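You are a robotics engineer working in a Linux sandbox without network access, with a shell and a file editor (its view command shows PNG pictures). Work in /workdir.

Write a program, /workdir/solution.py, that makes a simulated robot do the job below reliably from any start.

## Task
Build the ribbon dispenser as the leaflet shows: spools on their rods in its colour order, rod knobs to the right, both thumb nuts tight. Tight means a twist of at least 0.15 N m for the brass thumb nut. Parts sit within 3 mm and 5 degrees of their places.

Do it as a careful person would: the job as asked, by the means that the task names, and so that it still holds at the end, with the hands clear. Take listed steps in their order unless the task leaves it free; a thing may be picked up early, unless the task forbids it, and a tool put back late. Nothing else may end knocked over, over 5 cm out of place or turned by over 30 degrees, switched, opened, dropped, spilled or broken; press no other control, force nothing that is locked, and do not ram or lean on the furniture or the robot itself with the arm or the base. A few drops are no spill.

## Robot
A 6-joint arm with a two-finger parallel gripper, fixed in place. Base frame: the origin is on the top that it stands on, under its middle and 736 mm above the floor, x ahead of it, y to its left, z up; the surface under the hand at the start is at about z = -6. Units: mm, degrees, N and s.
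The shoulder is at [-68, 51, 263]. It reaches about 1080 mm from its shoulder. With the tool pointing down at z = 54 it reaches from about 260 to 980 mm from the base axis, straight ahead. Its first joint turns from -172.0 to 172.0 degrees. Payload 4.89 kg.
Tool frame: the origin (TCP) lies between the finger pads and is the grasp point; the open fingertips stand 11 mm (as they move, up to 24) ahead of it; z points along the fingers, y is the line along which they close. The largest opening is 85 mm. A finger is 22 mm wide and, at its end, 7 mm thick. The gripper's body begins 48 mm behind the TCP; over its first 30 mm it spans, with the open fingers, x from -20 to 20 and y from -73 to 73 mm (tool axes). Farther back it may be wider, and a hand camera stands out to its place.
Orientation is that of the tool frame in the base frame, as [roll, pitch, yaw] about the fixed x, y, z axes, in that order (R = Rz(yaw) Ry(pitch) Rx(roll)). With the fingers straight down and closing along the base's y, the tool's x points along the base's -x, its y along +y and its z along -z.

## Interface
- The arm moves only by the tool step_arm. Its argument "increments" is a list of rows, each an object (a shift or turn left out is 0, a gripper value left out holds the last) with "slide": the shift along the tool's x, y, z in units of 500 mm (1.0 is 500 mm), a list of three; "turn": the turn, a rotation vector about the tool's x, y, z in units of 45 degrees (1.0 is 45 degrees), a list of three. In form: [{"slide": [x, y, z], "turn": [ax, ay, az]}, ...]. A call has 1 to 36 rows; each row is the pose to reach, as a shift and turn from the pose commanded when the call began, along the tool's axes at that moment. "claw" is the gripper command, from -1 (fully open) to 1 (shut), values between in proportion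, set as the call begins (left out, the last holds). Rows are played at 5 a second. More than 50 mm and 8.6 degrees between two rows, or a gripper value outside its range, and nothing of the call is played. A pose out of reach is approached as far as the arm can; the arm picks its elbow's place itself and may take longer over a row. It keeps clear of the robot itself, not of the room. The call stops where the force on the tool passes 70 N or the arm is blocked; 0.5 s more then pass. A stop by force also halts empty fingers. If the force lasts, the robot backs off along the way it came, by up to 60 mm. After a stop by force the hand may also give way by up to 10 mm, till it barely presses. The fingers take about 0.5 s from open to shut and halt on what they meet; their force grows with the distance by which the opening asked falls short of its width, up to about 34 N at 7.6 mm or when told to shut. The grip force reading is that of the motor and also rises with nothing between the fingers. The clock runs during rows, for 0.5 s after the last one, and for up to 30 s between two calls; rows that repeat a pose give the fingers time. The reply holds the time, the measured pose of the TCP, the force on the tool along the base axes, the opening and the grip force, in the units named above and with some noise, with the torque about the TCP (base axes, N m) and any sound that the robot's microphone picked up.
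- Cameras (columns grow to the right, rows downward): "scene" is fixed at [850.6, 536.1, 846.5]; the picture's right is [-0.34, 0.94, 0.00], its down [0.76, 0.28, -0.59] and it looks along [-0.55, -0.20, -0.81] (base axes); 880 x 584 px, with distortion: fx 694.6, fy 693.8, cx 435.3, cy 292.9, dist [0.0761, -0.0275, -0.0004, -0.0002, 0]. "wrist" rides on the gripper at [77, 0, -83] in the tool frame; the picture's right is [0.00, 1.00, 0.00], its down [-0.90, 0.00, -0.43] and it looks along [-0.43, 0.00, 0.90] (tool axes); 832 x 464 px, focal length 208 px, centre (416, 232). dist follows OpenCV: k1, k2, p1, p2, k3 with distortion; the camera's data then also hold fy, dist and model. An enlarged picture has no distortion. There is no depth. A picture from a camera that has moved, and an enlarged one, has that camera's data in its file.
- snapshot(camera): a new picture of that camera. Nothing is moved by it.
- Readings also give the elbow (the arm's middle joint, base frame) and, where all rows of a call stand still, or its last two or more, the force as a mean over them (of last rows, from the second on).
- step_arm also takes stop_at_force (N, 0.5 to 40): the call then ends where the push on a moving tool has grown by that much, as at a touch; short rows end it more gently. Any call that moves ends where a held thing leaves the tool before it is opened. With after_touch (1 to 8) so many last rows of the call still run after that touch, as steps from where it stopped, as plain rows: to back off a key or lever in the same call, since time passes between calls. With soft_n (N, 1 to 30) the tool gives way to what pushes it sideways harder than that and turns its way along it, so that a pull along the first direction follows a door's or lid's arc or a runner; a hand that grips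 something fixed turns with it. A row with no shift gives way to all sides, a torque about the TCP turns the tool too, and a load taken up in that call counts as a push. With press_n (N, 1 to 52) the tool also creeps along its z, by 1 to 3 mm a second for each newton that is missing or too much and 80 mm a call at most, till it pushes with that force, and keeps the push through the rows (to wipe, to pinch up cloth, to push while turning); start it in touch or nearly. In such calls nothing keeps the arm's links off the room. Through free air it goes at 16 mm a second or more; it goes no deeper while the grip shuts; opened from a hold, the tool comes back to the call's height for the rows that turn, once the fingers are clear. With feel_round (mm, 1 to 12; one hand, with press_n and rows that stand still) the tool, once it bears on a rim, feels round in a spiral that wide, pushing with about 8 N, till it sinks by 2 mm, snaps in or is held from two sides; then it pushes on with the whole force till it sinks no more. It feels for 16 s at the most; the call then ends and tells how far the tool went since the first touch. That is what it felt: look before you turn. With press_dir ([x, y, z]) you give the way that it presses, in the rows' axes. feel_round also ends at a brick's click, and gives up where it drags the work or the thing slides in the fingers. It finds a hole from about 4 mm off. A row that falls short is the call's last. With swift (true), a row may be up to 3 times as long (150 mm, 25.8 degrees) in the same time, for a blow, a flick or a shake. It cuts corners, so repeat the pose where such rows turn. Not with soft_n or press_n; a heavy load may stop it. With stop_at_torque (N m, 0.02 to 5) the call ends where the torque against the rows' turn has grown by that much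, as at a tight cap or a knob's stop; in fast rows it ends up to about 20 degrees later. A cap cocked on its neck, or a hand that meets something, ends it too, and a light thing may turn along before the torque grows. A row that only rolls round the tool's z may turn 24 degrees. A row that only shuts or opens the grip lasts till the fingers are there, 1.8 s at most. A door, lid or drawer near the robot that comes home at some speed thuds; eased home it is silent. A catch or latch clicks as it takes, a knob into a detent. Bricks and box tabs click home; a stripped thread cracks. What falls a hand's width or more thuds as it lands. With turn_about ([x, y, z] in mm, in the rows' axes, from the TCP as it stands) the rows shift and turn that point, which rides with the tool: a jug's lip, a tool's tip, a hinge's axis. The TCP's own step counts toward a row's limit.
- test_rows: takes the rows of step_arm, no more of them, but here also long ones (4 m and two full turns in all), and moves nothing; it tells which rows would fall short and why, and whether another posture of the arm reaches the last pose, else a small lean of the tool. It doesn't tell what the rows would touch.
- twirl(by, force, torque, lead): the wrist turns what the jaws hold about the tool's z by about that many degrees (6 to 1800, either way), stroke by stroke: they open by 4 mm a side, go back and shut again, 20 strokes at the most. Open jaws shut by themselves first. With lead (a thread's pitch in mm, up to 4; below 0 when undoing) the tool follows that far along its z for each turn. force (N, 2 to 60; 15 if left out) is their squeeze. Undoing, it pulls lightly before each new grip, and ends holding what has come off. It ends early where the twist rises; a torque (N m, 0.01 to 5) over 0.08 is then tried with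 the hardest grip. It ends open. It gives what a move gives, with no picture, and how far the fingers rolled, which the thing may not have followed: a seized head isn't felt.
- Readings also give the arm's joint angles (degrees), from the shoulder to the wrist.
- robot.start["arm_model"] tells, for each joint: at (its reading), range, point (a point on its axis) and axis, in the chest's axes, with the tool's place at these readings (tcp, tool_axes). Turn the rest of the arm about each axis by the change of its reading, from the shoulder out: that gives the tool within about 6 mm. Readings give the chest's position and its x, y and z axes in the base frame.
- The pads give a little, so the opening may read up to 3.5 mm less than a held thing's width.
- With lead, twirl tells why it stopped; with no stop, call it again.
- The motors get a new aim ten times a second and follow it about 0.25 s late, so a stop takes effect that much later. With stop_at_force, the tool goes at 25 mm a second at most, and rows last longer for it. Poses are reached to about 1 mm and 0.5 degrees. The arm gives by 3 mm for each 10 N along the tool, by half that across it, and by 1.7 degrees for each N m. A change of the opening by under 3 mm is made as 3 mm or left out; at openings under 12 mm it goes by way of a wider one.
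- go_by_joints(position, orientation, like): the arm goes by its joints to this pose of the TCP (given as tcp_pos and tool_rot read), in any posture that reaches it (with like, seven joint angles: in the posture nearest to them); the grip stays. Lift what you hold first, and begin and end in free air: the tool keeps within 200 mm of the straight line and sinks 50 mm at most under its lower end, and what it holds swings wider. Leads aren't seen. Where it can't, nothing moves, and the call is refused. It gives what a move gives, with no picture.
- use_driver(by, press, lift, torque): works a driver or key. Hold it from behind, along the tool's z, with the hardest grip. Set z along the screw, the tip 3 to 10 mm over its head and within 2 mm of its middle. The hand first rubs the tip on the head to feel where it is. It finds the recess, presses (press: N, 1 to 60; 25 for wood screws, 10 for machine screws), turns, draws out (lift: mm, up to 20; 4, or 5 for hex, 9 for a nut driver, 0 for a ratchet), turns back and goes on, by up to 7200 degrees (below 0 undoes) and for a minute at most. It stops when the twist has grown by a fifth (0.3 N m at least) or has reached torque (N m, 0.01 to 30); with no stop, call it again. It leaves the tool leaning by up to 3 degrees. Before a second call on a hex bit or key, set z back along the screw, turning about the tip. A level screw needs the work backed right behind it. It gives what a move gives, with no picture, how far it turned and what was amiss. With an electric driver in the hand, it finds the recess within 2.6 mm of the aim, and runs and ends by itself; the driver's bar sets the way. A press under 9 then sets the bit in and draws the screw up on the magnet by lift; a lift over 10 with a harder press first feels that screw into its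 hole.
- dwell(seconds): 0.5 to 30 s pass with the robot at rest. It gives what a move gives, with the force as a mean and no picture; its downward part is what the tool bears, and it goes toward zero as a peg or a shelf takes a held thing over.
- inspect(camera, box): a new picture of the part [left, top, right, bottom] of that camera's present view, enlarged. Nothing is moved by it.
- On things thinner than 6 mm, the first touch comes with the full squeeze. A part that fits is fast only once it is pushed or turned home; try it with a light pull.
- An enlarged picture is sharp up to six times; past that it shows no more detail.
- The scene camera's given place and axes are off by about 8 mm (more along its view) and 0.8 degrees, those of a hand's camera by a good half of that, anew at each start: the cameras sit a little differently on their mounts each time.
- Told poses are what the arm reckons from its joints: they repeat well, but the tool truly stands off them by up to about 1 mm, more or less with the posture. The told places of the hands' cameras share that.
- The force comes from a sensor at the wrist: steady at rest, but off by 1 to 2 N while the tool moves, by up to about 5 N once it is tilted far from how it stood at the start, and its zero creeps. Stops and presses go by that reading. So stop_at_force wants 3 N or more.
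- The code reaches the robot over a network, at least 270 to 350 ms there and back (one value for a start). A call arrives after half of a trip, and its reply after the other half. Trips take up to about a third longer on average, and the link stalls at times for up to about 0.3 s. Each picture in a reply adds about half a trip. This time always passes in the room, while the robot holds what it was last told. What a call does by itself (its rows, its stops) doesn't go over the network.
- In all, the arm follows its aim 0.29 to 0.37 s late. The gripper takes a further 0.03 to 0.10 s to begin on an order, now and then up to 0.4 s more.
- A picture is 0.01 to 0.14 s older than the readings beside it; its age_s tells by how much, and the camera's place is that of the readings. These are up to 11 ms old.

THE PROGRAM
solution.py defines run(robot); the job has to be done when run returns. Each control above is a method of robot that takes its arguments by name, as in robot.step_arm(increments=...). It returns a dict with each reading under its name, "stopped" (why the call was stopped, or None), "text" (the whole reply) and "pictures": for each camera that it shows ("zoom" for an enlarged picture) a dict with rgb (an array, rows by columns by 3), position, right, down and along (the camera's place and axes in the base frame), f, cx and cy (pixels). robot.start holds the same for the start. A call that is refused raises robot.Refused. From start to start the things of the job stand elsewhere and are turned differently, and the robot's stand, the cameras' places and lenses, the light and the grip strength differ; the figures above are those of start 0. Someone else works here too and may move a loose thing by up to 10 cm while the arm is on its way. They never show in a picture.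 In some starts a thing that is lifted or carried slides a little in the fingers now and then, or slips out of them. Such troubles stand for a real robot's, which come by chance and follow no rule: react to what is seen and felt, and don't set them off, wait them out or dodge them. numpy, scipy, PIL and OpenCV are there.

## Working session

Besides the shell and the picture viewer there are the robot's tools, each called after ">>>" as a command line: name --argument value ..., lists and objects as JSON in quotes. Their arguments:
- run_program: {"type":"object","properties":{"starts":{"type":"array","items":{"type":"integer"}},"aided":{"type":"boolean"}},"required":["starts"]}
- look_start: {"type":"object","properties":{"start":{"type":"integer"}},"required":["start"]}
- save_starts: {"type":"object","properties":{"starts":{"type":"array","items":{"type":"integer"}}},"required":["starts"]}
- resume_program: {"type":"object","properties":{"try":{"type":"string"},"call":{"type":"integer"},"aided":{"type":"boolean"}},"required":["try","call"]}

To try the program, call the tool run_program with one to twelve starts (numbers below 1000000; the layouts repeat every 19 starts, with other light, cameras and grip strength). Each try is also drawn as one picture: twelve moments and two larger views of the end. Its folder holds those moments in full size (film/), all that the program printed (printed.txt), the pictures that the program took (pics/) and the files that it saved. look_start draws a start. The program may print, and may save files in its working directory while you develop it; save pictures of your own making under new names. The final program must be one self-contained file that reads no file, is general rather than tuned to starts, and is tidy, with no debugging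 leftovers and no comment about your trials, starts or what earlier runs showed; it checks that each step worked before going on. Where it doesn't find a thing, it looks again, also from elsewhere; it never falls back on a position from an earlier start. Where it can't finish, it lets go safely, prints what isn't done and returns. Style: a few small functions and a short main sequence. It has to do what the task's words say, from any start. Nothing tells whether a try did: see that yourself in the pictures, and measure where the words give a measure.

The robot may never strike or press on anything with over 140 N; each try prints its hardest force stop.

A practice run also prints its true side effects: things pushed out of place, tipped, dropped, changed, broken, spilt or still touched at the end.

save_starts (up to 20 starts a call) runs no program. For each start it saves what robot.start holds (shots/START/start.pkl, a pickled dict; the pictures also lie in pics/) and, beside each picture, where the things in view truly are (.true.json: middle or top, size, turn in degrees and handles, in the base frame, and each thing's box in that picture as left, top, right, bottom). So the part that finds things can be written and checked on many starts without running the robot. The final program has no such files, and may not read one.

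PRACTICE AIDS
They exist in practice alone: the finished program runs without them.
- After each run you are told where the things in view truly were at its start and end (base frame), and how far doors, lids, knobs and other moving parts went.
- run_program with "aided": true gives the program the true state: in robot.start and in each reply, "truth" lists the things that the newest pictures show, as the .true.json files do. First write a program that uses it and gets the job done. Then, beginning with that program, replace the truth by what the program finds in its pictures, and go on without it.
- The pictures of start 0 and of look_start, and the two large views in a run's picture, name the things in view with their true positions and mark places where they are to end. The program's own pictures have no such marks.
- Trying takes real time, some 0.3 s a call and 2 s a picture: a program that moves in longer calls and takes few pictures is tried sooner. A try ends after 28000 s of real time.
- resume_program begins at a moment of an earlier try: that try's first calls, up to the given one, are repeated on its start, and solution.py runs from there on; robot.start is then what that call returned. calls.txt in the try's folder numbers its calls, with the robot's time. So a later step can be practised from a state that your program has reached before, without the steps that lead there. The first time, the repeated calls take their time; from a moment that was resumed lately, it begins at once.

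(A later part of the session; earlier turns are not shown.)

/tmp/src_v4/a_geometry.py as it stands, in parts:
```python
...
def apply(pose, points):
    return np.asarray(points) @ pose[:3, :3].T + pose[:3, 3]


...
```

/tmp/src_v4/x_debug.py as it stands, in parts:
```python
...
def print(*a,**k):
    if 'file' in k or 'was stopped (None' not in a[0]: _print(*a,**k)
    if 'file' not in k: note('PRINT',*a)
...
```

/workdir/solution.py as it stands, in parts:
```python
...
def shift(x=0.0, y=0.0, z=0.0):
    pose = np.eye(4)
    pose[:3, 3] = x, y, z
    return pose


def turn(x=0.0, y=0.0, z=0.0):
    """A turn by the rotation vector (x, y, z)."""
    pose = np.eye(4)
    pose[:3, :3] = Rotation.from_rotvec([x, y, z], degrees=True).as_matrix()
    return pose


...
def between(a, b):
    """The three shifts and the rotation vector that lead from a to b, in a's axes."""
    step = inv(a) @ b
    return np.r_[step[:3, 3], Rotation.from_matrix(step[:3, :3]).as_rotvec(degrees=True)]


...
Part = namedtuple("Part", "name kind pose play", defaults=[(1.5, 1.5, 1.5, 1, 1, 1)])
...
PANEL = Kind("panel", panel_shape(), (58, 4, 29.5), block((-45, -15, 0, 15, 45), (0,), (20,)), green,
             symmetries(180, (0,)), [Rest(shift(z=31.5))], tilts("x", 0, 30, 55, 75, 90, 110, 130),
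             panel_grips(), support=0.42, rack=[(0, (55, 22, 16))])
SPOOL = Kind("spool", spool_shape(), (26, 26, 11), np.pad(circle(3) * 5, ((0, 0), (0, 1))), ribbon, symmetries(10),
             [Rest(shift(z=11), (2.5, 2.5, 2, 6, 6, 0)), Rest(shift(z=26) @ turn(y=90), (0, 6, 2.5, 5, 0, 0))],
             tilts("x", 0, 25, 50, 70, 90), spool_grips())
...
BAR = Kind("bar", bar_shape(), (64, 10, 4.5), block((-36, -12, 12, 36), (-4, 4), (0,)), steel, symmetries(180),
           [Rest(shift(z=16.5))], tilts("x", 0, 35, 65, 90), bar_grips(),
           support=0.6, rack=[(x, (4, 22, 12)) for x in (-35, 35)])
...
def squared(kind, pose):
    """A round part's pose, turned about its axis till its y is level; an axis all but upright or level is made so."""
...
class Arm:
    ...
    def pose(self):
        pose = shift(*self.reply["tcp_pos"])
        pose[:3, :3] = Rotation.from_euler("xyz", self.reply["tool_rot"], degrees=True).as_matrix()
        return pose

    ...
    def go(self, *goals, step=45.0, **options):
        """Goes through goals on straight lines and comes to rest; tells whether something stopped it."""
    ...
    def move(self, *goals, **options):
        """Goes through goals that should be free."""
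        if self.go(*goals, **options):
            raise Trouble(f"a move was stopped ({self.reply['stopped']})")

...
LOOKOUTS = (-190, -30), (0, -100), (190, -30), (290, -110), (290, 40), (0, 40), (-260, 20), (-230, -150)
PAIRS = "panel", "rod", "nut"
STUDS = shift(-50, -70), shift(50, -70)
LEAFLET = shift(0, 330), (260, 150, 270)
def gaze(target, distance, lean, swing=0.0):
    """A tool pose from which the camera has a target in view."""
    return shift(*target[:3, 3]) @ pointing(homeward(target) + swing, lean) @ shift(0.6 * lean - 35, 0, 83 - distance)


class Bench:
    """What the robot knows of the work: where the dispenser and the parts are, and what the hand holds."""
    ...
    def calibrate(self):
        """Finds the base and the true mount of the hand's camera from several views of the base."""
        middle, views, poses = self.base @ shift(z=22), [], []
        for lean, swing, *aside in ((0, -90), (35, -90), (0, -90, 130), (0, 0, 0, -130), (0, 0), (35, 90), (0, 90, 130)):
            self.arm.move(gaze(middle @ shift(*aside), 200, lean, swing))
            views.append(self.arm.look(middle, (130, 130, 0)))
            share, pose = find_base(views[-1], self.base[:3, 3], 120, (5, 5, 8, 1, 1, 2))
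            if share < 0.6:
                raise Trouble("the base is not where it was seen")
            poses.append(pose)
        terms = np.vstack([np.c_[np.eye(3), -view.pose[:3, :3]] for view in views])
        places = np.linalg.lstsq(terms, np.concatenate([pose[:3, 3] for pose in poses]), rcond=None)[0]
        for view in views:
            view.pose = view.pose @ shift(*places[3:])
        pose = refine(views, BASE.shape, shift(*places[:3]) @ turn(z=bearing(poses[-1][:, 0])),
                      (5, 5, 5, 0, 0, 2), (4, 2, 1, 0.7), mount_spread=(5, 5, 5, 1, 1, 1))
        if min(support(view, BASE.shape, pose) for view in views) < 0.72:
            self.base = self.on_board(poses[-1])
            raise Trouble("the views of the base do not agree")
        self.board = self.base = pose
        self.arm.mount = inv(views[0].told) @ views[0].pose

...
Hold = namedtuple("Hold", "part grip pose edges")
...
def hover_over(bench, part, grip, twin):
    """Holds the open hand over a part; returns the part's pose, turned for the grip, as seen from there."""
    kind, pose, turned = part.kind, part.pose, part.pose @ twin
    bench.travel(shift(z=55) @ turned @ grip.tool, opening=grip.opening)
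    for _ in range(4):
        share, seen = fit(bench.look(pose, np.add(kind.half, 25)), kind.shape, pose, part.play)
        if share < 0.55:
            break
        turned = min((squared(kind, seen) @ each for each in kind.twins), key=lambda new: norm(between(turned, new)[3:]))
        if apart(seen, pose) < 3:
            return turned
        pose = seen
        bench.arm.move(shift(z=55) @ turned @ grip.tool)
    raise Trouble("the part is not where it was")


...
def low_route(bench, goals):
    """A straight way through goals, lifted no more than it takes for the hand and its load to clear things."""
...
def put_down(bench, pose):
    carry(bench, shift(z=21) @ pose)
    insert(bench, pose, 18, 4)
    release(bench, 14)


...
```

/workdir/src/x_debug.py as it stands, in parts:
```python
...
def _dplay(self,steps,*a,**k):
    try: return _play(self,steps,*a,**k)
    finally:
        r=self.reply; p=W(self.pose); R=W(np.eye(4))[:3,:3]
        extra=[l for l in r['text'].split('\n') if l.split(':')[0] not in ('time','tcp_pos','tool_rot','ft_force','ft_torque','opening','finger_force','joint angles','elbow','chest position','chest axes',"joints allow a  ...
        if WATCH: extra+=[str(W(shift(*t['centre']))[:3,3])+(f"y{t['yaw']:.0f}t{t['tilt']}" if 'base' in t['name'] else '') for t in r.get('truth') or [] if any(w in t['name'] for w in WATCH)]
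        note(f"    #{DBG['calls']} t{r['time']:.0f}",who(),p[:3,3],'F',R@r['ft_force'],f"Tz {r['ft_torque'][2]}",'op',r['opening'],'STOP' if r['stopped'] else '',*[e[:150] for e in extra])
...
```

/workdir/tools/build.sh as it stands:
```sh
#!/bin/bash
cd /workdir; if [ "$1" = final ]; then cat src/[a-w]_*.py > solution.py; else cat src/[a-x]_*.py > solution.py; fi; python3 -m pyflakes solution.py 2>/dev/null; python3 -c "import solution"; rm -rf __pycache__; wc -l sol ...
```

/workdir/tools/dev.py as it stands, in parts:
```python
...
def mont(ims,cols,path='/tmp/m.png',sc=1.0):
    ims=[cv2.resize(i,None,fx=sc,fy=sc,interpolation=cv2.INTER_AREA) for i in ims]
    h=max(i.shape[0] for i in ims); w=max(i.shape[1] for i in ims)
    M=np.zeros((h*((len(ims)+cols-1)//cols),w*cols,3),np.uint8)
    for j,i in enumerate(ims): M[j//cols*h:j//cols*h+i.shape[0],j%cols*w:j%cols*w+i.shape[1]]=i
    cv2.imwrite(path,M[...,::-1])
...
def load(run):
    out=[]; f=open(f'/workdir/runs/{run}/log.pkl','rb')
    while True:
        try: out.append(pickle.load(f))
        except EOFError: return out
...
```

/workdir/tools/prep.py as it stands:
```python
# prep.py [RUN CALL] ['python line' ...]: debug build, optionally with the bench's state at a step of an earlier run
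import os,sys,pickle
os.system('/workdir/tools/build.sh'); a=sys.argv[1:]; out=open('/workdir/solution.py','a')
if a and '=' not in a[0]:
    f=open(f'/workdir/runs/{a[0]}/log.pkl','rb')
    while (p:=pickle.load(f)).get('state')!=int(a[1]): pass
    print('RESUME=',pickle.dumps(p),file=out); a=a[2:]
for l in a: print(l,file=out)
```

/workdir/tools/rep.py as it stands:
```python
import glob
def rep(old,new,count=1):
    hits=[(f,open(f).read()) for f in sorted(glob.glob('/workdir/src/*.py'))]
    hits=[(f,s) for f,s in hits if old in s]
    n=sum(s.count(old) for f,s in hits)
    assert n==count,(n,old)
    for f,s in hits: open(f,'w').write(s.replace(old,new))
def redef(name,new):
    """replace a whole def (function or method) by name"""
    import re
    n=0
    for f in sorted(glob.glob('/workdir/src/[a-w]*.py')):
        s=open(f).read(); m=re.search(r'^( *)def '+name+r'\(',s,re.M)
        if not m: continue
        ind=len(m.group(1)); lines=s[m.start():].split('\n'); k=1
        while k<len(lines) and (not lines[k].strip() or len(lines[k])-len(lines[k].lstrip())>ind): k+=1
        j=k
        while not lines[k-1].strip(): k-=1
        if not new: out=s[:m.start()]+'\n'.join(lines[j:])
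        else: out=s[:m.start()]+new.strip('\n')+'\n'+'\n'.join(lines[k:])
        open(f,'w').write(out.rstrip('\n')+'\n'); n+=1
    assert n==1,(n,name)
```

```bash
cd /workdir && python3 - <<'E'
exec(open('tools/rep.py').read())
rep('''        for lean, swing, *aside in ((0, -90), (35, -90), (0, -90, 130), (0, 0, 0, -130), (0, 0), (35, 90), (0, 90, 130)):
            self.arm.move(gaze(middle @ shift(*aside), 200, lean, swing))
''','''        for x, y, lean, swing in BASE_VIEWS:
            self.arm.move(gaze(middle @ shift(x, y), 200, lean, swing))
''')
rep('''PAIRS = "panel", "rod", "nut"
''','''BASE_VIEWS = ((0, 0, 0, -90), (0, 0, 35, -90), (130, 0, 0, -90), (0, -130, 0, 0),
              (0, 0, 0, 0), (0, 0, 35, 90), (130, 0, 0, 90))                # x, y, lean, swing
PAIRS = "panel", "rod", "nut"
''')
rep('''        turned = min((squared(kind, seen) @ each for each in kind.twins), key=lambda new: norm(between(turned, new)[3:]))
''','''        turned = min(squared(kind, seen) @ kind.twins, key=lambda new: norm(between(turned, new)[3:]))
''')
rep('todo','left',5)
E
tools/build.sh final; awk 'length>120{print FILENAME": "FNR": "length}' solution.py; for n in itertools Counter namedtuple suppress dataclass least_squares Rotation; do echo $n $(grep -c "\b$n\b" solution.py); done; sed -n '/^def build/,/^def inspect_work/p' solution.py; python3 -c "
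import solution as s, numpy as np
print((np.eye(4)@s.SPOOL.twins).shape,(np.eye(4)@s.PANEL.twins).shape)
A=s.turn(10,20,30)@s.shift(1,2,3); print(np.allclose(A@s.BAR.twins,[A@t for t in s.BAR.twins]))"; rm -rf __pycache__
```

```text
1476 solution.py
itertools 6
Counter 2
namedtuple 5
suppress 5
dataclass 2
least_squares 2
Rotation 6
def build(bench):
    """Works through the steps, beginning one anew if it goes wrong; returns the titles of those left."""
    tries = Counter()
    while (todo := list(steps())[len(bench.built):]) and tries[todo[0][0]] < TRIES:
        title, step, arguments = todo[0]
        tries[title] += 1
        try:
            if not bench.racks:
                get_bearings(bench)
            step(bench, *arguments)
        except Trouble as trouble:
            print(f"{title}: {trouble}.")
            let_go(bench)
    return [title for title, *_ in todo]


def inspect_work(bench):
(72, 4, 4) (2, 4, 4)
True
Traceback (most recent call last):
  File "<stdin>", line 15, in <module>
  File "<string>", line 6, in rep
AssertionError: (4, 'todo')
```

>>> run_program --starts '[4007,4022,4042,4062,4082,4103]'

```text
start 4007: the program ran to its end; ended at 1268 s after 624 calls; force stops 0; side effects: none; picture: runs/050_start4007/film.png
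truly, at the start (base frame, mm): green side panel middle [318.0, 121.0, 29.0], turned -5.0 degrees; green side panel middle [373.0, 116.0, 29.0], turned -5.0 degrees; spool rod middle [660.0, 80.0, 15.0], turned 175.0 degrees; spool rod middle [715.0, 75.0, 15.0], turned 175.0 degrees; pink ribbon spool middle [277.0, 4.0, 9.0], turned -5.0 degrees; red ribbon spool middle [739.0, -54.0, 9.0], turned -5.0 degrees; yellow ribbon spool middle [617.0, -122.0, 9.0], turned -122.0 degrees; teal ribbon spool middle [281.0, -138.0, 8.0], turned -92.0 degrees; purple ribbon spool middle [644.0, -45.0, 9.0], turned -5.0 degrees; blue ribbon spool middle [366.0, -73.0, 9.0], turned 66.0 degrees; guide bar middle [771.0, 74.0, 14.0], turned 85.0 degrees; brass thumb nut middle [448.0, -96.0, 5.0], turned 44.0 degrees; brass thumb nut middle [548.0, -135.0, 5.0], turned 98.0 degrees
truly, at the end (base frame, mm): green side panel middle [473.0, 63.0, 35.0], turned -5.0 degrees; green side panel middle [554.0, 56.0, 35.0], turned -5.0 degrees; spool rod middle [522.0, 89.0, 51.0], turned -95.0 degrees; spool rod middle [515.0, 29.0, 51.0], turned -95.0 degrees; pink ribbon spool middle [489.0, 31.0, 49.0], turned -95.0 degrees; red ribbon spool middle [511.0, 30.0, 49.0], turned 85.0 degrees; yellow ribbon spool middle [533.0, 28.0, 49.0], turned -95.0 degrees; teal ribbon spool middle [492.0, 92.0, 49.0], turned -95.0 degrees; purple ribbon spool middle [518.0, 90.0, 49.0], turned -95.0 degrees; blue ribbon spool middle [540.0, 88.0, 49.0], turned -95.0 degrees; guide bar middle [507.0, -27.0, 32.0], turned 175.0 degrees; brass thumb nut middle [456.0, -23.0, 44.0], turned -27.0 degrees; brass thumb nut middle [556.0, -31.0, 44.0], turned 85.0 degrees; dispenser base middle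 [512.0, 43.0, 23.0], turned -5.0 degrees; cream work board middle [509.0, 18.0, 3.0], turned -5.0 degrees; leaflet middle [536.0, 338.0, 124.0], turned 5.0 degrees
The dispenser is built.

start 4022: the program ran to its end; ended at 1263 s after 605 calls; force stops 0; side effects: none; picture: runs/050_start4022/film.png
truly, at the start (base frame, mm): green side panel middle [356.0, 150.0, 33.0], turned -2.0 degrees; green side panel middle [411.0, 148.0, 33.0], turned -2.0 degrees; spool rod middle [700.0, 127.0, 18.0], turned 178.0 degrees; spool rod middle [755.0, 125.0, 18.0], turned 178.0 degrees; pink ribbon spool middle [321.0, 31.0, 12.0], turned -2.0 degrees; red ribbon spool middle [757.0, 7.0, 12.0], turned 83.0 degrees; yellow ribbon spool middle [682.0, -83.0, 12.0], turned -2.0 degrees; teal ribbon spool middle [422.0, -60.0, 12.0], turned -175.0 degrees; purple ribbon spool middle [690.0, 2.0, 12.0], turned -2.0 degrees; blue ribbon spool middle [411.0, 32.0, 12.0], turned -2.0 degrees; guide bar middle [810.0, 127.0, 18.0], turned 88.0 degrees; brass thumb nut middle [561.0, -61.0, 9.0], turned 54.0 degrees; brass thumb nut middle [612.0, -63.0, 9.0], turned 38.0 degrees; dispenser base middle [553.0, 82.0, 26.0], turned -2.0 degrees; cream work board middle [552.0, 57.0, 6.0], turned -2.0 degrees; leaflet middle [639.0, 344.0, 128.0], turned -1.0 degrees
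truly, at the end (base frame, mm): green side panel middle [513.0, 101.0, 39.0], turned -2.0 degrees; green side panel middle [594.0, 98.0, 39.0], turned -2.0 degrees; spool rod middle [559.0, 130.0, 54.0], turned -93.0 degrees; spool rod middle [557.0, 70.0, 54.0], turned -92.0 degrees; pink ribbon spool middle [531.0, 71.0, 53.0], turned -92.0 degrees; red ribbon spool middle [553.0, 70.0, 53.0], turned 88.0 degrees; yellow ribbon spool middle [575.0, 69.0, 53.0], turned 88.0 degrees; teal ribbon spool middle [533.0, 131.0, 53.0], turned 87.0 degrees; purple ribbon spool middle [556.0, 130.0, 53.0], turned 87.0 degrees; blue ribbon spool middle [578.0, 129.0, 53.0], turned 87.0 degrees; guide bar middle [551.0, 12.0, 36.0], turned 178.0 degrees; brass thumb nut middle [500.0, 15.0, 48.0], turned 33.0 degrees; brass thumb nut middle [600.0, 10.0, 48.0], turned 28.0 degrees; dispenser base middle [553.0, 82.0, 26.0], turned -2.0 degrees; cream work board middle [552.0, 57.0, 6.0], turned -2.0 degrees; leaflet middle [639.0, 344.0, 128.0], turned -1.0 degrees
The dispenser is built.

start 4042: the program ran to its end; ended at 1240 s after 590 calls; force stops 0; side effects: none; picture: runs/050_start4042/film.png
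truly, at the start (base frame, mm): green side panel middle [141.0, 357.0, 33.0], turned 41.0 degrees; green side panel middle [183.0, 393.0, 33.0], turned 41.0 degrees; spool rod middle [408.0, 576.0, 18.0], turned -139.0 degrees; spool rod middle [449.0, 611.0, 18.0], turned -139.0 degrees; pink ribbon spool middle [197.0, 247.0, 12.0], turned 41.0 degrees; red ribbon spool middle [559.0, 540.0, 12.0], turned 41.0 degrees; yellow ribbon spool middle [518.0, 406.0, 12.0], turned 75.0 degrees; teal ribbon spool middle [327.0, 169.0, 11.0], turned -18.0 degrees; purple ribbon spool middle [487.0, 477.0, 12.0], turned 41.0 degrees; blue ribbon spool middle [273.0, 334.0, 12.0], turned 132.0 degrees; guide bar middle [489.0, 651.0, 18.0], turned 131.0 degrees; brass thumb nut middle [345.0, 298.0, 9.0], turned -141.0 degrees; brass thumb nut middle [456.0, 352.0, 9.0], turned 41.0 degrees
truly, at the end (base frame, mm): green side panel middle [290.0, 429.0, 39.0], turned 40.0 degrees; green side panel middle [351.0, 481.0, 39.0], turned 40.0 degrees; spool rod middle [305.0, 482.0, 54.0], turned -50.0 degrees; spool rod middle [343.0, 435.0, 54.0], turned -50.0 degrees; pink ribbon spool middle [323.0, 418.0, 53.0], turned 130.0 degrees; red ribbon spool middle [340.0, 433.0, 53.0], turned 130.0 degrees; yellow ribbon spool middle [356.0, 447.0, 53.0], turned 130.0 degrees; teal ribbon spool middle [284.0, 465.0, 53.0], turned -50.0 degrees; purple ribbon spool middle [301.0, 479.0, 53.0], turned -49.0 degrees; blue ribbon spool middle [318.0, 493.0, 53.0], turned -50.0 degrees; guide bar middle [378.0, 389.0, 36.0], turned -139.0 degrees; brass thumb nut middle [339.0, 356.0, 48.0], turned -124.0 degrees; brass thumb nut middle [415.0, 421.0, 48.0], turned 30.0 degrees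; dispenser base middle [332.0, 442.0, 26.0], turned 40.0 degrees; cream work board middle [348.0, 424.0, 6.0], turned 41.0 degrees; leaflet middle [149.0, 648.0, 128.0], turned 37.0 degrees
The dispenser is built.

start 4062: the program ran to its end; ended at 1306 s after 637 calls; force stops 0; side effects: none; picture: runs/050_start4062/film.png
truly, at the start (base frame, mm): green side panel middle [337.0, 195.0, 37.0], turned 5.0 degrees; green side panel middle [392.0, 200.0, 37.0], turned 5.0 degrees; spool rod middle [681.0, 214.0, 22.0], turned -175.0 degrees; spool rod middle [736.0, 219.0, 22.0], turned -175.0 degrees; pink ribbon spool middle [317.0, 73.0, 16.0], turned 5.0 degrees; red ribbon spool middle [770.0, 74.0, 16.0], turned -176.0 degrees; yellow ribbon spool middle [689.0, 3.0, 16.0], turned 5.0 degrees; teal ribbon spool middle [438.0, -62.0, 14.0], turned 171.0 degrees; purple ribbon spool middle [687.0, 88.0, 16.0], turned 5.0 degrees; blue ribbon spool middle [398.0, 73.0, 16.0], turned -81.0 degrees; guide bar middle [791.0, 227.0, 21.0], turned 95.0 degrees; brass thumb nut middle [505.0, 15.0, 12.0], turned -133.0 degrees; brass thumb nut middle [624.0, -12.0, 12.0], turned 91.0 degrees; leaflet middle [619.0, 435.0, 132.0], turned -1.0 degrees
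truly, at the end (base frame, mm): green side panel middle [498.0, 165.0, 43.0], turned 4.0 degrees; green side panel middle [579.0, 170.0, 43.0], turned 4.0 degrees; spool rod middle [542.0, 198.0, 58.0], turned -87.0 degrees; spool rod middle [545.0, 138.0, 58.0], turned -87.0 degrees; pink ribbon spool middle [519.0, 136.0, 56.0], turned -86.0 degrees; red ribbon spool middle [541.0, 138.0, 56.0], turned -86.0 degrees; yellow ribbon spool middle [563.0, 139.0, 56.0], turned 94.0 degrees; teal ribbon spool middle [513.0, 197.0, 56.0], turned 94.0 degrees; purple ribbon spool middle [537.0, 198.0, 56.0], turned 93.0 degrees; blue ribbon spool middle [560.0, 199.0, 56.0], turned 94.0 degrees; guide bar middle [545.0, 81.0, 39.0], turned -176.0 degrees; brass thumb nut middle [494.0, 78.0, 51.0], turned -138.0 degrees; brass thumb nut middle [594.0, 85.0, 51.0], turned 65.0 degrees; dispenser base middle [540.0, 151.0, 30.0], turned 4.0 degrees; cream work board middle [543.0, 127.0, 10.0], turned 5.0 degrees; leaflet middle [619.0, 435.0, 132.0], turned -1.0 degrees
guide bar: a move was stopped (stopped in row 7: the held thing left the tool; the commanded pose is now the measured one).
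The dispenser is built.

start 4082: the program ran to its end; ended at 2950 s after 1260 calls; force stops 0; side effects: rib pink on the floor; picture: runs/050_start4082/film.png
truly, at the start (base frame, mm): green side panel middle [352.0, 179.0, 38.0], turned -1.0 degrees; green side panel middle [407.0, 178.0, 38.0], turned -1.0 degrees; spool rod middle [696.0, 163.0, 23.0], turned 179.0 degrees; spool rod middle [751.0, 162.0, 23.0], turned 179.0 degrees; pink ribbon spool middle [319.0, 60.0, 17.0], turned -1.0 degrees; red ribbon spool middle [784.0, 35.0, 17.0], turned -1.0 degrees; yellow ribbon spool middle [644.0, -61.0, 17.0], turned 25.0 degrees; teal ribbon spool middle [415.0, -84.0, 16.0], turned 92.0 degrees; purple ribbon spool middle [689.0, 37.0, 17.0], turned -1.0 degrees; blue ribbon spool middle [416.0, 26.0, 17.0], turned -157.0 degrees; guide bar middle [807.0, 165.0, 22.0], turned 89.0 degrees; brass thumb nut middle [535.0, -32.0, 13.0], turned 159.0 degrees; brass thumb nut middle [583.0, -35.0, 13.0], turned -1.0 degrees
truly, at the end (base frame, mm): green side panel middle [510.0, 132.0, 44.0], turned -1.0 degrees; green side panel middle [591.0, 131.0, 44.0], turned -1.0 degrees; spool rod middle [557.0, 162.0, 59.0], turned -91.0 degrees; spool rod middle [751.0, 162.0, 23.0], turned 179.0 degrees; red ribbon spool middle [784.0, 35.0, 17.0], turned -1.0 degrees; yellow ribbon spool middle [644.0, -61.0, 17.0], turned 25.0 degrees; teal ribbon spool middle [529.0, 162.0, 57.0], turned -91.0 degrees; purple ribbon spool middle [552.0, 162.0, 57.0], turned 89.0 degrees; blue ribbon spool middle [574.0, 161.0, 57.0], turned -91.0 degrees; guide bar middle [807.0, 165.0, 22.0], turned 89.0 degrees; brass thumb nut middle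 [535.0, -32.0, 13.0], turned 159.0 degrees; brass thumb nut middle [583.0, -35.0, 13.0], turned -1.0 degrees; dispenser base middle [550.0, 115.0, 31.0], turned -1.0 degrees; cream work board middle [550.0, 90.0, 11.0], turned -1.0 degrees; leaflet middle [572.0, 403.0, 133.0], turned 1.0 degrees
pink spool: a move was stopped (stopped in row 22: the held thing left the tool; the commanded pose is now the measured one).
pink spool: the part is not to be found.
pink spool: the part is not to be found.
pink spool: the part is not to be found.
pink spool: the part is not to be found.
pink spool: the part is not to be found.
pink spool: the part is not to be found.
pink spool: the part is not to be found.
pink spool: the part is not to be found.
pink spool: the part is not to be found.
Not done: pink spool, red spool, yellow spool, rod of the pink spool's row, guide bar, left nut, right nut

start 4103: the program ran to its end; ended at 1315 s after 621 calls; force stops 0; side effects: none; picture: runs/050_start4103/film.png
truly, at the start (base frame, mm): green side panel middle [134.0, 352.0, 34.0], turned 40.0 degrees; green side panel middle [176.0, 388.0, 34.0], turned 40.0 degrees; spool rod middle [402.0, 568.0, 20.0], turned -140.0 degrees; spool rod middle [444.0, 604.0, 20.0], turned -140.0 degrees; pink ribbon spool middle [189.0, 242.0, 14.0], turned 40.0 degrees; red ribbon spool middle [552.0, 507.0, 14.0], turned 166.0 degrees; yellow ribbon spool middle [532.0, 402.0, 14.0], turned 40.0 degrees; teal ribbon spool middle [324.0, 223.0, 14.0], turned 35.0 degrees; purple ribbon spool middle [481.0, 470.0, 14.0], turned 40.0 degrees; blue ribbon spool middle [262.0, 290.0, 14.0], turned 177.0 degrees; guide bar middle [484.0, 643.0, 19.0], turned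 130.0 degrees; brass thumb nut middle [387.0, 260.0, 10.0], turned 52.0 degrees; brass thumb nut middle [475.0, 356.0, 10.0], turned -73.0 degrees; cream work board middle [342.0, 417.0, 8.0], turned 40.0 degrees; dispenser base middle [325.0, 436.0, 28.0], turned 40.0 degrees
truly, at the end (base frame, mm): green side panel middle [281.0, 422.0, 40.0], turned 38.0 degrees; green side panel middle [344.0, 473.0, 40.0], turned 38.0 degrees; spool rod middle [298.0, 475.0, 56.0], turned -51.0 degrees; spool rod middle [335.0, 427.0, 56.0], turned -51.0 degrees; pink ribbon spool middle [315.0, 410.0, 54.0], turned 129.0 degrees; red ribbon spool middle [332.0, 424.0, 54.0], turned 129.0 degrees; yellow ribbon spool middle [349.0, 438.0, 54.0], turned 129.0 degrees; teal ribbon spool middle [277.0, 458.0, 54.0], turned -51.0 degrees; purple ribbon spool middle [294.0, 472.0, 54.0], turned 129.0 degrees; blue ribbon spool middle [312.0, 486.0, 54.0], turned -51.0 degrees; guide bar middle [366.0, 380.0, 37.0], turned -141.0 degrees; brass thumb nut middle [406.0, 410.0, 49.0], turned 41.0 degrees; brass thumb nut middle [328.0, 348.0, 49.0], turned -86.0 degrees; dispenser base middle [324.0, 434.0, 28.0], turned 38.0 degrees; cream work board middle [342.0, 417.0, 8.0], turned 40.0 degrees; leaflet middle [150.0, 653.0, 129.0], turned 44.0 degrees
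red spool: a move was stopped (stopped in row 18: the held thing left the tool; the commanded pose is now the measured one).
The dispenser is built.
```

```bash
cd /workdir && ls runs/050_start4082 runs/050_start4082/film; ls runs/050_start4082/pics | wc -l; sed -n 1,3p runs/050_start4082/calls.txt | cut -c1-300; grep -n "left the tool" runs/050_start4082/calls.txt runs/050_start4103/calls.txt | cut -c1-400; cat tools/ev.py
```

```text
runs/050_start4082:
calls.txt
film
film.png
pics
printed.txt
solution.py

runs/050_start4082/film:
00_0s.png
01_65s.png
02_157s.png
03_250s.png
04_391s.png
05_752s.png
06_932s.png
07_1279s.png
08_1576s.png
09_1948s.png
10_2669s.png
11_2950s.png
808
1 1.7 s step_arm
2 3.4 s step_arm
3 3.7 s inspect
# ev.py runs...: end errors from the truth of the last pictures (aided) or from the program's own last fits
exec(open('/workdir/tools/dev.py').read())
import re
T={'teal':[(-23.5,47,51.5)],'purple':[(0,47,51.5)],'blue':[(23.5,47,51.5)],'pink':[(-23.5,-13,51.5)],'red':[(0,-13,51.5)],'yellow':[(23.5,-13,51.5)],
'panel':[(-40.5,17,37.5),(40.5,17,37.5)],'rod':[(5,47,53),(5,-13,53)],'bar':[(0,-70,34.5)],'nut':[(-50,-70,46.5),(50,-70,46.5)]}
def short(n):
    for k in T:
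        if k in n.split(): return k
for run in sys.argv[1:]:
    run=run.rstrip('/').split('/')[-1]
    P=[p for p in load(run) if 'rgb' in p]; d=open(f'/workdir/runs/{run}/debug.txt').read(); s=''
    tr=P[-1].get('truth')
    if tr:
        b=[t for t in tr if 'dispenser' in t['name']][0]; B=shift(*b['centre'])@shift(z=-25)@turn(z=b['yaw'])
        if abs(wrap(b['yaw']-bearing(P[-1]['board'][:,0])))>90: B=B@turn(z=180)
        for t in tr:
            k=short(t['name'])
            if k:
                e=min((apply(inv(B),t['centre'])-q for q in T[k]),key=norm)
                s+=f"{k[:3]} {e[0]:.1f}/{norm(e):.1f}{'!!' if norm(e)>2.5 else ''} "
    fin=d[d.rfind('STEP inspect'):]
    X=lambda t:[float(x.split()[0]) for x in re.findall(r'misfit\S* \S+ \[[^\]]*\] d \[([^\]]*)',t)]
    Z=lambda t:[float(x.split()[2]) for x in re.findall(r'misfit\S* \S+ \[[^\]]*\] d \[([^\]]*)',t)]
    first=re.findall(r'misfit<centre_row \S+ \[[^\]]*\] d \[([^\]]*)',d); first=' '.join(f'{a.split()[2]},{b.split()[2]},{-float(c.split()[0])}' for c,a,b in zip(first[::3],first[1::3],first[2::3]))
    own=f"rods {first}->{[-X(fin)[i] for i in (5,9)]} spools {[Z(fin)[i] for i in (2,4,6,8)]}" if len(X(fin))>12 else ''
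    print(run,s,own,'| tight',*re.findall(r'TIGHT (\S+)',d),'| min misfit',min(re.findall(r'misfit\S* (\S+)',d)),'| feel',d.count('since the first touch'),*re.findall(r'heard: (\w+)',d))
```

View /workdir/runs/050_start4082/film.png

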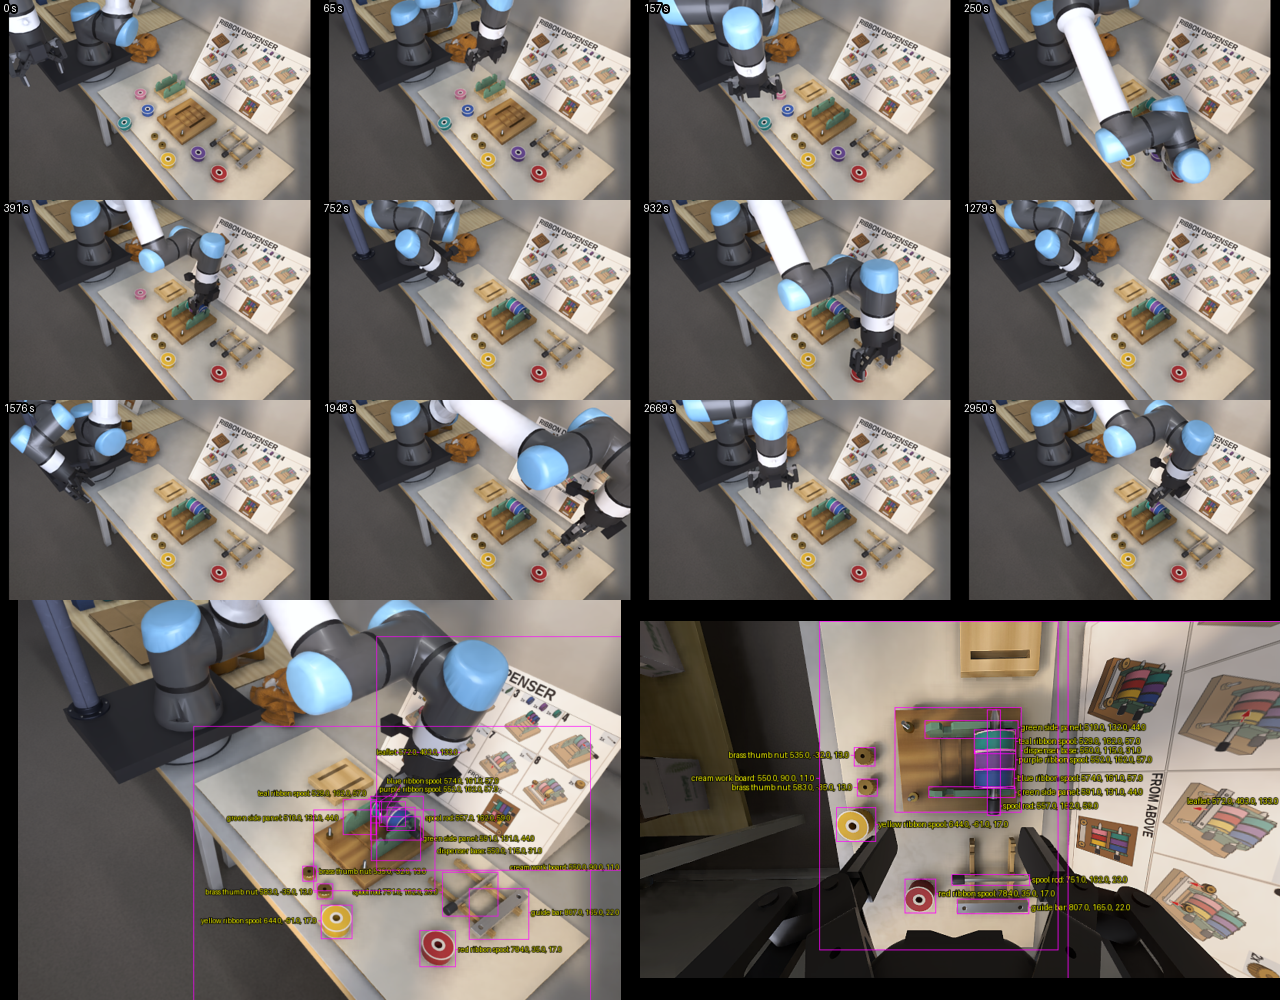

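```bash
cd /workdir && ls runs/050_start4082/pics | sed -n 1,4p; awk '$4=="inspect"{n++} $1>=212&&$1<=262{printf "%s:%s%s(%s) ", $1,substr($4,1,4),($4=="inspect"?n:""),$2}' runs/050_start4082/calls.txt; python3 - <<'E'
exec(open('/workdir/tools/dev.py').read())
fs=sorted(glob.glob('/workdir/runs/050_start4082/pics/*.png'))
B=shift(550,115,6)@turn(z=-1)
ims=[]
for f in fs[56:68]:
    j=json.load(open(f[:-4]+'.json')); im=cv2.imread(f)[...,::-1].copy()
    p=apply(inv(B),j['position']).round()
    cv2.putText(im,f"{os.path.basename(f)[:3]} {p}",(4,30),0,1,(255,0,0),2); ims.append(im)
mont(ims,4,sc=0.42)
E
```

```text
000_scene.json
000_scene.png
000_wrist.json
000_wrist.png
212:step(458.2) 213:step(459.9) 214:step(462.5) 215:insp60(462.8) 216:step(465.5) 217:insp61(465.8) 218:insp62(466.5) 219:insp63(467.1) 220:insp64(467.7) 221:test(468.4) 222:step(472.0) 223:insp65(472.4) 224:test(475.9) 225:test(477.8) 226:step(482.0) 227:insp66(482.4) 228:step(484.3) 229:step(487.7) 230:step(489.3) 231:step(491.0) 232:step(492.6) 233:step(494.9) 234:insp67(495.2) 235:test(496.0) 236:step(501.4) 237:step(503.0) 238:step(505.6) 239:test(506.0) 240:step(511.2) 241:insp68(511.5) 242:test(515.0) 243:step(517.8) 244:insp69(518.2) 245:test(518.7) 246:step(521.5) 247:insp70(521.9) 248:test(522.4) 249:step(528.0) 250:insp71(528.4) 251:test(535.0) 252:step(541.0) 253:insp72(541.4) 254:test(545.0) 255:step(547.6) 256:insp73(547.9) 257:test(548.5) 258:step(551.3) 259:insp74(551.6) 260:test(552.2) 261:step(557.8) 262:insp75(558.1) 
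```

View /tmp/m.png

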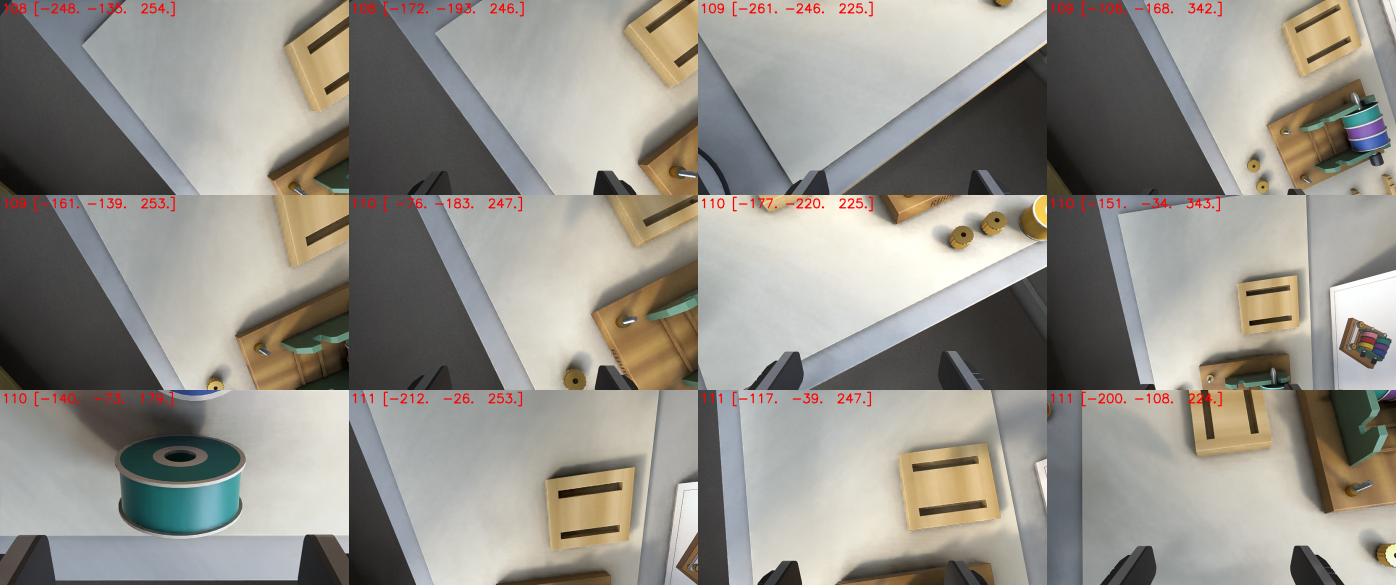

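```bash
cd /workdir && cp solution.py /tmp/final_050.py && tools/build.sh final && cat >> solution.py <<'E'
def run(robot):
    np.set_printoptions(suppress=True,precision=1)
    B=shift(550,115,6)@turn(z=-1); r=robot.start
    T=shift(*r['tcp_pos']); T[:3,:3]=Rotation.from_euler('xyz',r['tool_rot'],degrees=True).as_matrix(); T=inv(B)@T
    print(T[:3].round(2).tolist(),r['opening'],r['time'],r['text'][-200:])
    for i in range(9):
        r=robot.snapshot(camera='scene' if i else 'wrist')
        print(r.get('time'),[(apply(inv(B),t['centre']),t['yaw'],t['tilt']) for t in r['truth'] if 'pink' in t['name']])
E
```

```text
1476 solution.py
```

>>> resume_program --try "050_start4082" --call 236 --aided true

```text
start 4082: the program ran to its end; ended at 506 s after 9 calls; force stops 0; side effects: rib pink on the floor; picture: runs/051_start4082/film.png
truly, at the start (base frame, mm): green side panel middle [352.0, 179.0, 38.0], turned -1.0 degrees; green side panel middle [407.0, 178.0, 38.0], turned -1.0 degrees; spool rod middle [696.0, 163.0, 23.0], turned 179.0 degrees; spool rod middle [751.0, 162.0, 23.0], turned 179.0 degrees; pink ribbon spool middle [319.0, 60.0, 17.0], turned -1.0 degrees; red ribbon spool middle [784.0, 35.0, 17.0], turned -1.0 degrees; yellow ribbon spool middle [644.0, -61.0, 17.0], turned 25.0 degrees; teal ribbon spool middle [415.0, -84.0, 16.0], turned 92.0 degrees; purple ribbon spool middle [689.0, 37.0, 17.0], turned -1.0 degrees; blue ribbon spool middle [416.0, 26.0, 17.0], turned -157.0 degrees; guide bar middle [807.0, 165.0, 22.0], turned 89.0 degrees; brass thumb nut middle [535.0, -32.0, 13.0], turned 159.0 degrees; brass thumb nut middle [583.0, -35.0, 13.0], turned -1.0 degrees
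truly, at the end (base frame, mm): green side panel middle [510.0, 132.0, 44.0], turned -1.0 degrees; green side panel middle [591.0, 131.0, 44.0], turned -1.0 degrees; spool rod middle [557.0, 162.0, 59.0], turned -91.0 degrees; spool rod middle [751.0, 162.0, 23.0], turned 179.0 degrees; red ribbon spool middle [784.0, 35.0, 17.0], turned -1.0 degrees; yellow ribbon spool middle [644.0, -61.0, 17.0], turned 25.0 degrees; teal ribbon spool middle [529.0, 162.0, 57.0], turned -91.0 degrees; purple ribbon spool middle [552.0, 162.0, 57.0], turned 89.0 degrees; blue ribbon spool middle [574.0, 161.0, 57.0], turned -91.0 degrees; guide bar middle [807.0, 165.0, 22.0], turned 89.0 degrees; brass thumb nut middle [535.0, -32.0, 13.0], turned 159.0 degrees; brass thumb nut middle [583.0, -35.0, 13.0], turned -1.0 degrees; cream work board middle [550.0, 90.0, 11.0], turned -1.0 degrees; dispenser base middle [550.0, 115.0, 31.0], turned -1.0 degrees; leaflet middle [572.0, 403.0, 133.0], turned 1.0 degrees
[[0.01, 1.0, -0.01, -140.65], [0.71, -0.01, -0.7, -135.68], [-0.7, -0.0, -0.71, 53.4]] 0.0 501.4 , -270.0]
chest position: [-0.0, 0.1, 262.8]
chest axes: [[1.0, 0.0, 0.0], [0.0, 1.0, 0.0], [0.0, 0.0, 1.0]]
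stopped in row 22: the held thing left the tool; the commanded pose is now the measured one
None [(array([-159.2, -217.8,   22. ]), -86.0, 69)]
None [(array([-239.8, -358.2, -703. ]), -173.0, 140)]
None [(array([-649.3, -445.4, -710. ]), 13.0, 90)]
None [(array([-979. , -525.2, -710. ]), 13.0, 90)]
None [(array([-1283.7,  -599.5,  -710. ]), 13.0, 90)]
None [(array([-1569.6,  -669.5,  -710. ]), -167.0, 90)]
None [(array([-1825.5,  -732. ,  -710. ]), 13.0, 90)]
None [(array([-2060.5,  -789.1,  -710. ]), -167.0, 90)]
None [(array([-2269.7,  -839.7,  -710. ]), 13.0, 90)]
```

```bash
cd /workdir && cat > /tmp/exp.py <<'E'
def run(robot):
    robot.start['pictures']=robot.snapshot(camera='wrist')['pictures']
    b=Bench(robot); b.board=b.base=shift(*B0[:3])@turn(z=B0[3]); arm=b.arm
    def where(r): return [(apply(inv(b.board),t['centre']).round(),t['yaw'],t['tilt']) for t in r['truth'] if NAME in t['name']]
    grip=SPOOL.grips[1]; pose=arm.pose@inv(grip.tool)
    arm.grip(OPEN); print('grip',arm.opening,arm.reply['finger_force'],W(arm.pose)[:3,2],W(pose)[:3,3])
    b.held=Hold(Part(NAME,SPOOL,pose),grip,inv(grip.tool),None)
    goal=b.board@shift(*GOAL[:2],21)@turn(z=GOAL[2])@grip.put_down@grip.tool
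    print(arm.go(*low_route(b,[goal]),step=16),arm.reply['stopped'],arm.opening,W(arm.pose)[:3,2:].T,where(arm.reply))
    for i in range(4): print(where(robot.snapshot(camera='scene' if i else 'wrist')))
E
python3 tools/prep.py 'B0=550,115,6,-1' 'NAME="pink"' 'OPEN=47.5' 'GOAL=-140,-150,90'; cat /tmp/exp.py >> solution.py; python3 - <<'E'
exec(open('/workdir/tools/dev.py').read())
g=SPOOL.grips[1]
print(shift(-140,-150,21)@turn(z=90)@g.put_down@g.tool); print(g.tool)
E
```

```text
1604 solution.py
[[   0.      1.     -0.   -140.  ]
 [   0.71   -0.     -0.71 -135.7 ]
 [  -0.71    0.     -0.71   53.74]
 [   0.      0.      0.      1.  ]]
[[ 0.71  0.    0.71 -6.74]
 [ 0.   -1.   -0.    0.  ]
 [ 0.71  0.   -0.71 14.3 ]
 [ 0.    0.    0.    1.  ]]
```

>>> resume_program --try "050_start4082" --call 232 --aided true

```text
start 4082: the program crashed; ended at 501 s after 3 calls; force stops 0; side effects: rib pink is still touched; picture: runs/052_start4082/film.png
truly, at the start (base frame, mm): green side panel middle [352.0, 179.0, 38.0], turned -1.0 degrees; green side panel middle [407.0, 178.0, 38.0], turned -1.0 degrees; spool rod middle [696.0, 163.0, 23.0], turned 179.0 degrees; spool rod middle [751.0, 162.0, 23.0], turned 179.0 degrees; pink ribbon spool middle [319.0, 60.0, 17.0], turned -1.0 degrees; red ribbon spool middle [784.0, 35.0, 17.0], turned -1.0 degrees; yellow ribbon spool middle [644.0, -61.0, 17.0], turned 25.0 degrees; teal ribbon spool middle [415.0, -84.0, 16.0], turned 92.0 degrees; purple ribbon spool middle [689.0, 37.0, 17.0], turned -1.0 degrees; blue ribbon spool middle [416.0, 26.0, 17.0], turned -157.0 degrees; guide bar middle [807.0, 165.0, 22.0], turned 89.0 degrees; brass thumb nut middle [535.0, -32.0, 13.0], turned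 159.0 degrees; brass thumb nut middle [583.0, -35.0, 13.0], turned -1.0 degrees
truly, at the end (base frame, mm): green side panel middle [510.0, 132.0, 44.0], turned -1.0 degrees; green side panel middle [591.0, 131.0, 44.0], turned -1.0 degrees; spool rod middle [557.0, 162.0, 59.0], turned -91.0 degrees; spool rod middle [751.0, 162.0, 23.0], turned 179.0 degrees; pink ribbon spool middle [407.0, -35.0, 32.0], turned -5.0 degrees; red ribbon spool middle [784.0, 35.0, 17.0], turned -1.0 degrees; yellow ribbon spool middle [644.0, -61.0, 17.0], turned 25.0 degrees; teal ribbon spool middle [529.0, 162.0, 57.0], turned -91.0 degrees; purple ribbon spool middle [552.0, 162.0, 57.0], turned 89.0 degrees; blue ribbon spool middle [574.0, 161.0, 57.0], turned -91.0 degrees; guide bar middle [807.0, 165.0, 22.0], turned 89.0 degrees; brass thumb nut middle [535.0, -32.0, 13.0], turned 159.0 degrees; brass thumb nut middle [583.0, -35.0, 13.0], turned -1.0 degrees; cream work board middle [550.0, 90.0, 11.0], turned -1.0 degrees; dispenser base middle [550.0, 115.0, 31.0], turned -1.0 degrees; leaflet middle [572.0, 403.0, 133.0], turned 1.0 degrees
grip 51.5 17.8 [-0.5  0.5 -0.7] [-229.9  -58.7   11.4]
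Traceback (most recent call last):
  File "solution.py", line 1617, in run
    print(arm.go(*low_route(b,[goal]),step=16),arm.reply['stopped'],arm.opening,W(arm.pose)[:3,2:].T,where(arm.reply))
    ~~~~~^^^^^^^^^^^^^^^^^^^^^^^^^^^^^^^^^^^^^^^^^^^^^^^^^^^^^^^^^^^^^^^^^^^^^^^^^^^^^^^^^^^^^^^^^^^^^^^^^^^^^^^^^^^^^
  File "solution.py", line 1574, in print
    if 'file' in k or 'was stopped (None' not in a[0]: _print(*a,**k)
                      ^^^^^^^^^^^^^^^^^^^^^^^^^^^^^^^
TypeError: argument of type 'bool' is not iterable
```

```bash
cd /workdir && sed -i "s/'was stopped (None' not in a\[0\]/'was stopped (None' not in str(a[0])/" src/x_debug.py && python3 tools/prep.py 'B0=550,115,6,-1' 'NAME="pink"' 'OPEN=45.5' 'GOAL=-140,-150,90'; cat /tmp/exp.py >> solution.py
```

```text
1604 solution.py
```

>>> resume_program --try "050_start4082" --call 232 --aided true

```text
start 4082: the program ran to its end; ended at 502 s after 7 calls; force stops 0; side effects: rib pink is still touched; picture: runs/053_start4082/film.png
truly, at the start (base frame, mm): green side panel middle [352.0, 179.0, 38.0], turned -1.0 degrees; green side panel middle [407.0, 178.0, 38.0], turned -1.0 degrees; spool rod middle [696.0, 163.0, 23.0], turned 179.0 degrees; spool rod middle [751.0, 162.0, 23.0], turned 179.0 degrees; pink ribbon spool middle [319.0, 60.0, 17.0], turned -1.0 degrees; red ribbon spool middle [784.0, 35.0, 17.0], turned -1.0 degrees; yellow ribbon spool middle [644.0, -61.0, 17.0], turned 25.0 degrees; teal ribbon spool middle [415.0, -84.0, 16.0], turned 92.0 degrees; purple ribbon spool middle [689.0, 37.0, 17.0], turned -1.0 degrees; blue ribbon spool middle [416.0, 26.0, 17.0], turned -157.0 degrees; guide bar middle [807.0, 165.0, 22.0], turned 89.0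 degrees; brass thumb nut middle [535.0, -32.0, 13.0], turned 159.0 degrees; brass thumb nut middle [583.0, -35.0, 13.0], turned -1.0 degrees
truly, at the end (base frame, mm): green side panel middle [510.0, 132.0, 44.0], turned -1.0 degrees; green side panel middle [591.0, 131.0, 44.0], turned -1.0 degrees; spool rod middle [557.0, 162.0, 59.0], turned -91.0 degrees; spool rod middle [751.0, 162.0, 23.0], turned 179.0 degrees; pink ribbon spool middle [407.0, -33.0, 54.0], turned -2.0 degrees; red ribbon spool middle [784.0, 35.0, 17.0], turned -1.0 degrees; yellow ribbon spool middle [644.0, -61.0, 17.0], turned 25.0 degrees; teal ribbon spool middle [529.0, 162.0, 57.0], turned -91.0 degrees; purple ribbon spool middle [552.0, 162.0, 57.0], turned 89.0 degrees; blue ribbon spool middle [574.0, 161.0, 57.0], turned -91.0 degrees; guide bar middle [807.0, 165.0, 22.0], turned 89.0 degrees; brass thumb nut middle [535.0, -32.0, 13.0], turned 159.0 degrees; brass thumb nut middle [583.0, -35.0, 13.0], turned -1.0 degrees; cream work board middle [550.0, 90.0, 11.0], turned -1.0 degrees; dispenser base middle [550.0, 115.0, 31.0], turned -1.0 degrees; leaflet middle [572.0, 403.0, 133.0], turned 1.0 degrees
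grip 51.5 21.8 [-0.5  0.5 -0.7] [-229.9  -58.7   11.4]
False None 50.7 [[  -0.    -0.7   -0.7]
 [-140.4 -136.    54.7]] [(array([-140., -150.,   48.]), -2.0, 90)]
[(array([-140., -150.,   48.]), -2.0, 90)]
[(array([-140., -150.,   48.]), -1.0, 90)]
[(array([-140., -150.,   48.]), -2.0, 90)]
[(array([-140., -150.,   48.]), -2.0, 90)]
```

```bash
cd /workdir && sed -i 's/^OPEN=45.5/OPEN=0/' solution.py
```

```text
(no output)
```

>>> resume_program --try "050_start4082" --call 232 --aided true

```text
start 4082: the program ran to its end; ended at 502 s after 7 calls; force stops 0; side effects: rib pink is still touched; picture: runs/054_start4082/film.png
truly, at the start (base frame, mm): green side panel middle [352.0, 179.0, 38.0], turned -1.0 degrees; green side panel middle [407.0, 178.0, 38.0], turned -1.0 degrees; spool rod middle [696.0, 163.0, 23.0], turned 179.0 degrees; spool rod middle [751.0, 162.0, 23.0], turned 179.0 degrees; pink ribbon spool middle [319.0, 60.0, 17.0], turned -1.0 degrees; red ribbon spool middle [784.0, 35.0, 17.0], turned -1.0 degrees; yellow ribbon spool middle [644.0, -61.0, 17.0], turned 25.0 degrees; teal ribbon spool middle [415.0, -84.0, 16.0], turned 92.0 degrees; purple ribbon spool middle [689.0, 37.0, 17.0], turned -1.0 degrees; blue ribbon spool middle [416.0, 26.0, 17.0], turned -157.0 degrees; guide bar middle [807.0, 165.0, 22.0], turned 89.0 degrees; brass thumb nut middle [535.0, -32.0, 13.0], turned 159.0 degrees; brass thumb nut middle [583.0, -35.0, 13.0], turned -1.0 degrees
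truly, at the end (base frame, mm): green side panel middle [510.0, 132.0, 44.0], turned -1.0 degrees; green side panel middle [591.0, 131.0, 44.0], turned -1.0 degrees; spool rod middle [557.0, 162.0, 59.0], turned -91.0 degrees; spool rod middle [751.0, 162.0, 23.0], turned 179.0 degrees; pink ribbon spool middle [407.0, -33.0, 54.0], turned -1.0 degrees; red ribbon spool middle [784.0, 35.0, 17.0], turned -1.0 degrees; yellow ribbon spool middle [644.0, -61.0, 17.0], turned 25.0 degrees; teal ribbon spool middle [529.0, 162.0, 57.0], turned -91.0 degrees; purple ribbon spool middle [552.0, 162.0, 57.0], turned 89.0 degrees; blue ribbon spool middle [574.0, 161.0, 57.0], turned -91.0 degrees; guide bar middle [807.0, 165.0, 22.0], turned 89.0 degrees; brass thumb nut middle [535.0, -32.0, 13.0], turned 159.0 degrees; brass thumb nut middle [583.0, -35.0, 13.0], turned -1.0 degrees; cream work board middle [550.0, 90.0, 11.0], turned -1.0 degrees; dispenser base middle [550.0, 115.0, 31.0], turned -1.0 degrees; leaflet middle [572.0, 403.0, 133.0], turned 1.0 degrees
grip 51.5 37.3 [-0.5  0.5 -0.7] [-229.9  -58.7   11.4]
False None 51.5 [[   0.    -0.7   -0.7]
 [-140.4 -136.    54.5]] [(array([-140., -150.,   48.]), -1.0, 90)]
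[(array([-140., -150.,   48.]), -1.0, 90)]
[(array([-140., -150.,   48.]), -1.0, 90)]
[(array([-140., -150.,   48.]), -1.0, 90)]
[(array([-140., -150.,   48.]), -1.0, 90)]
```

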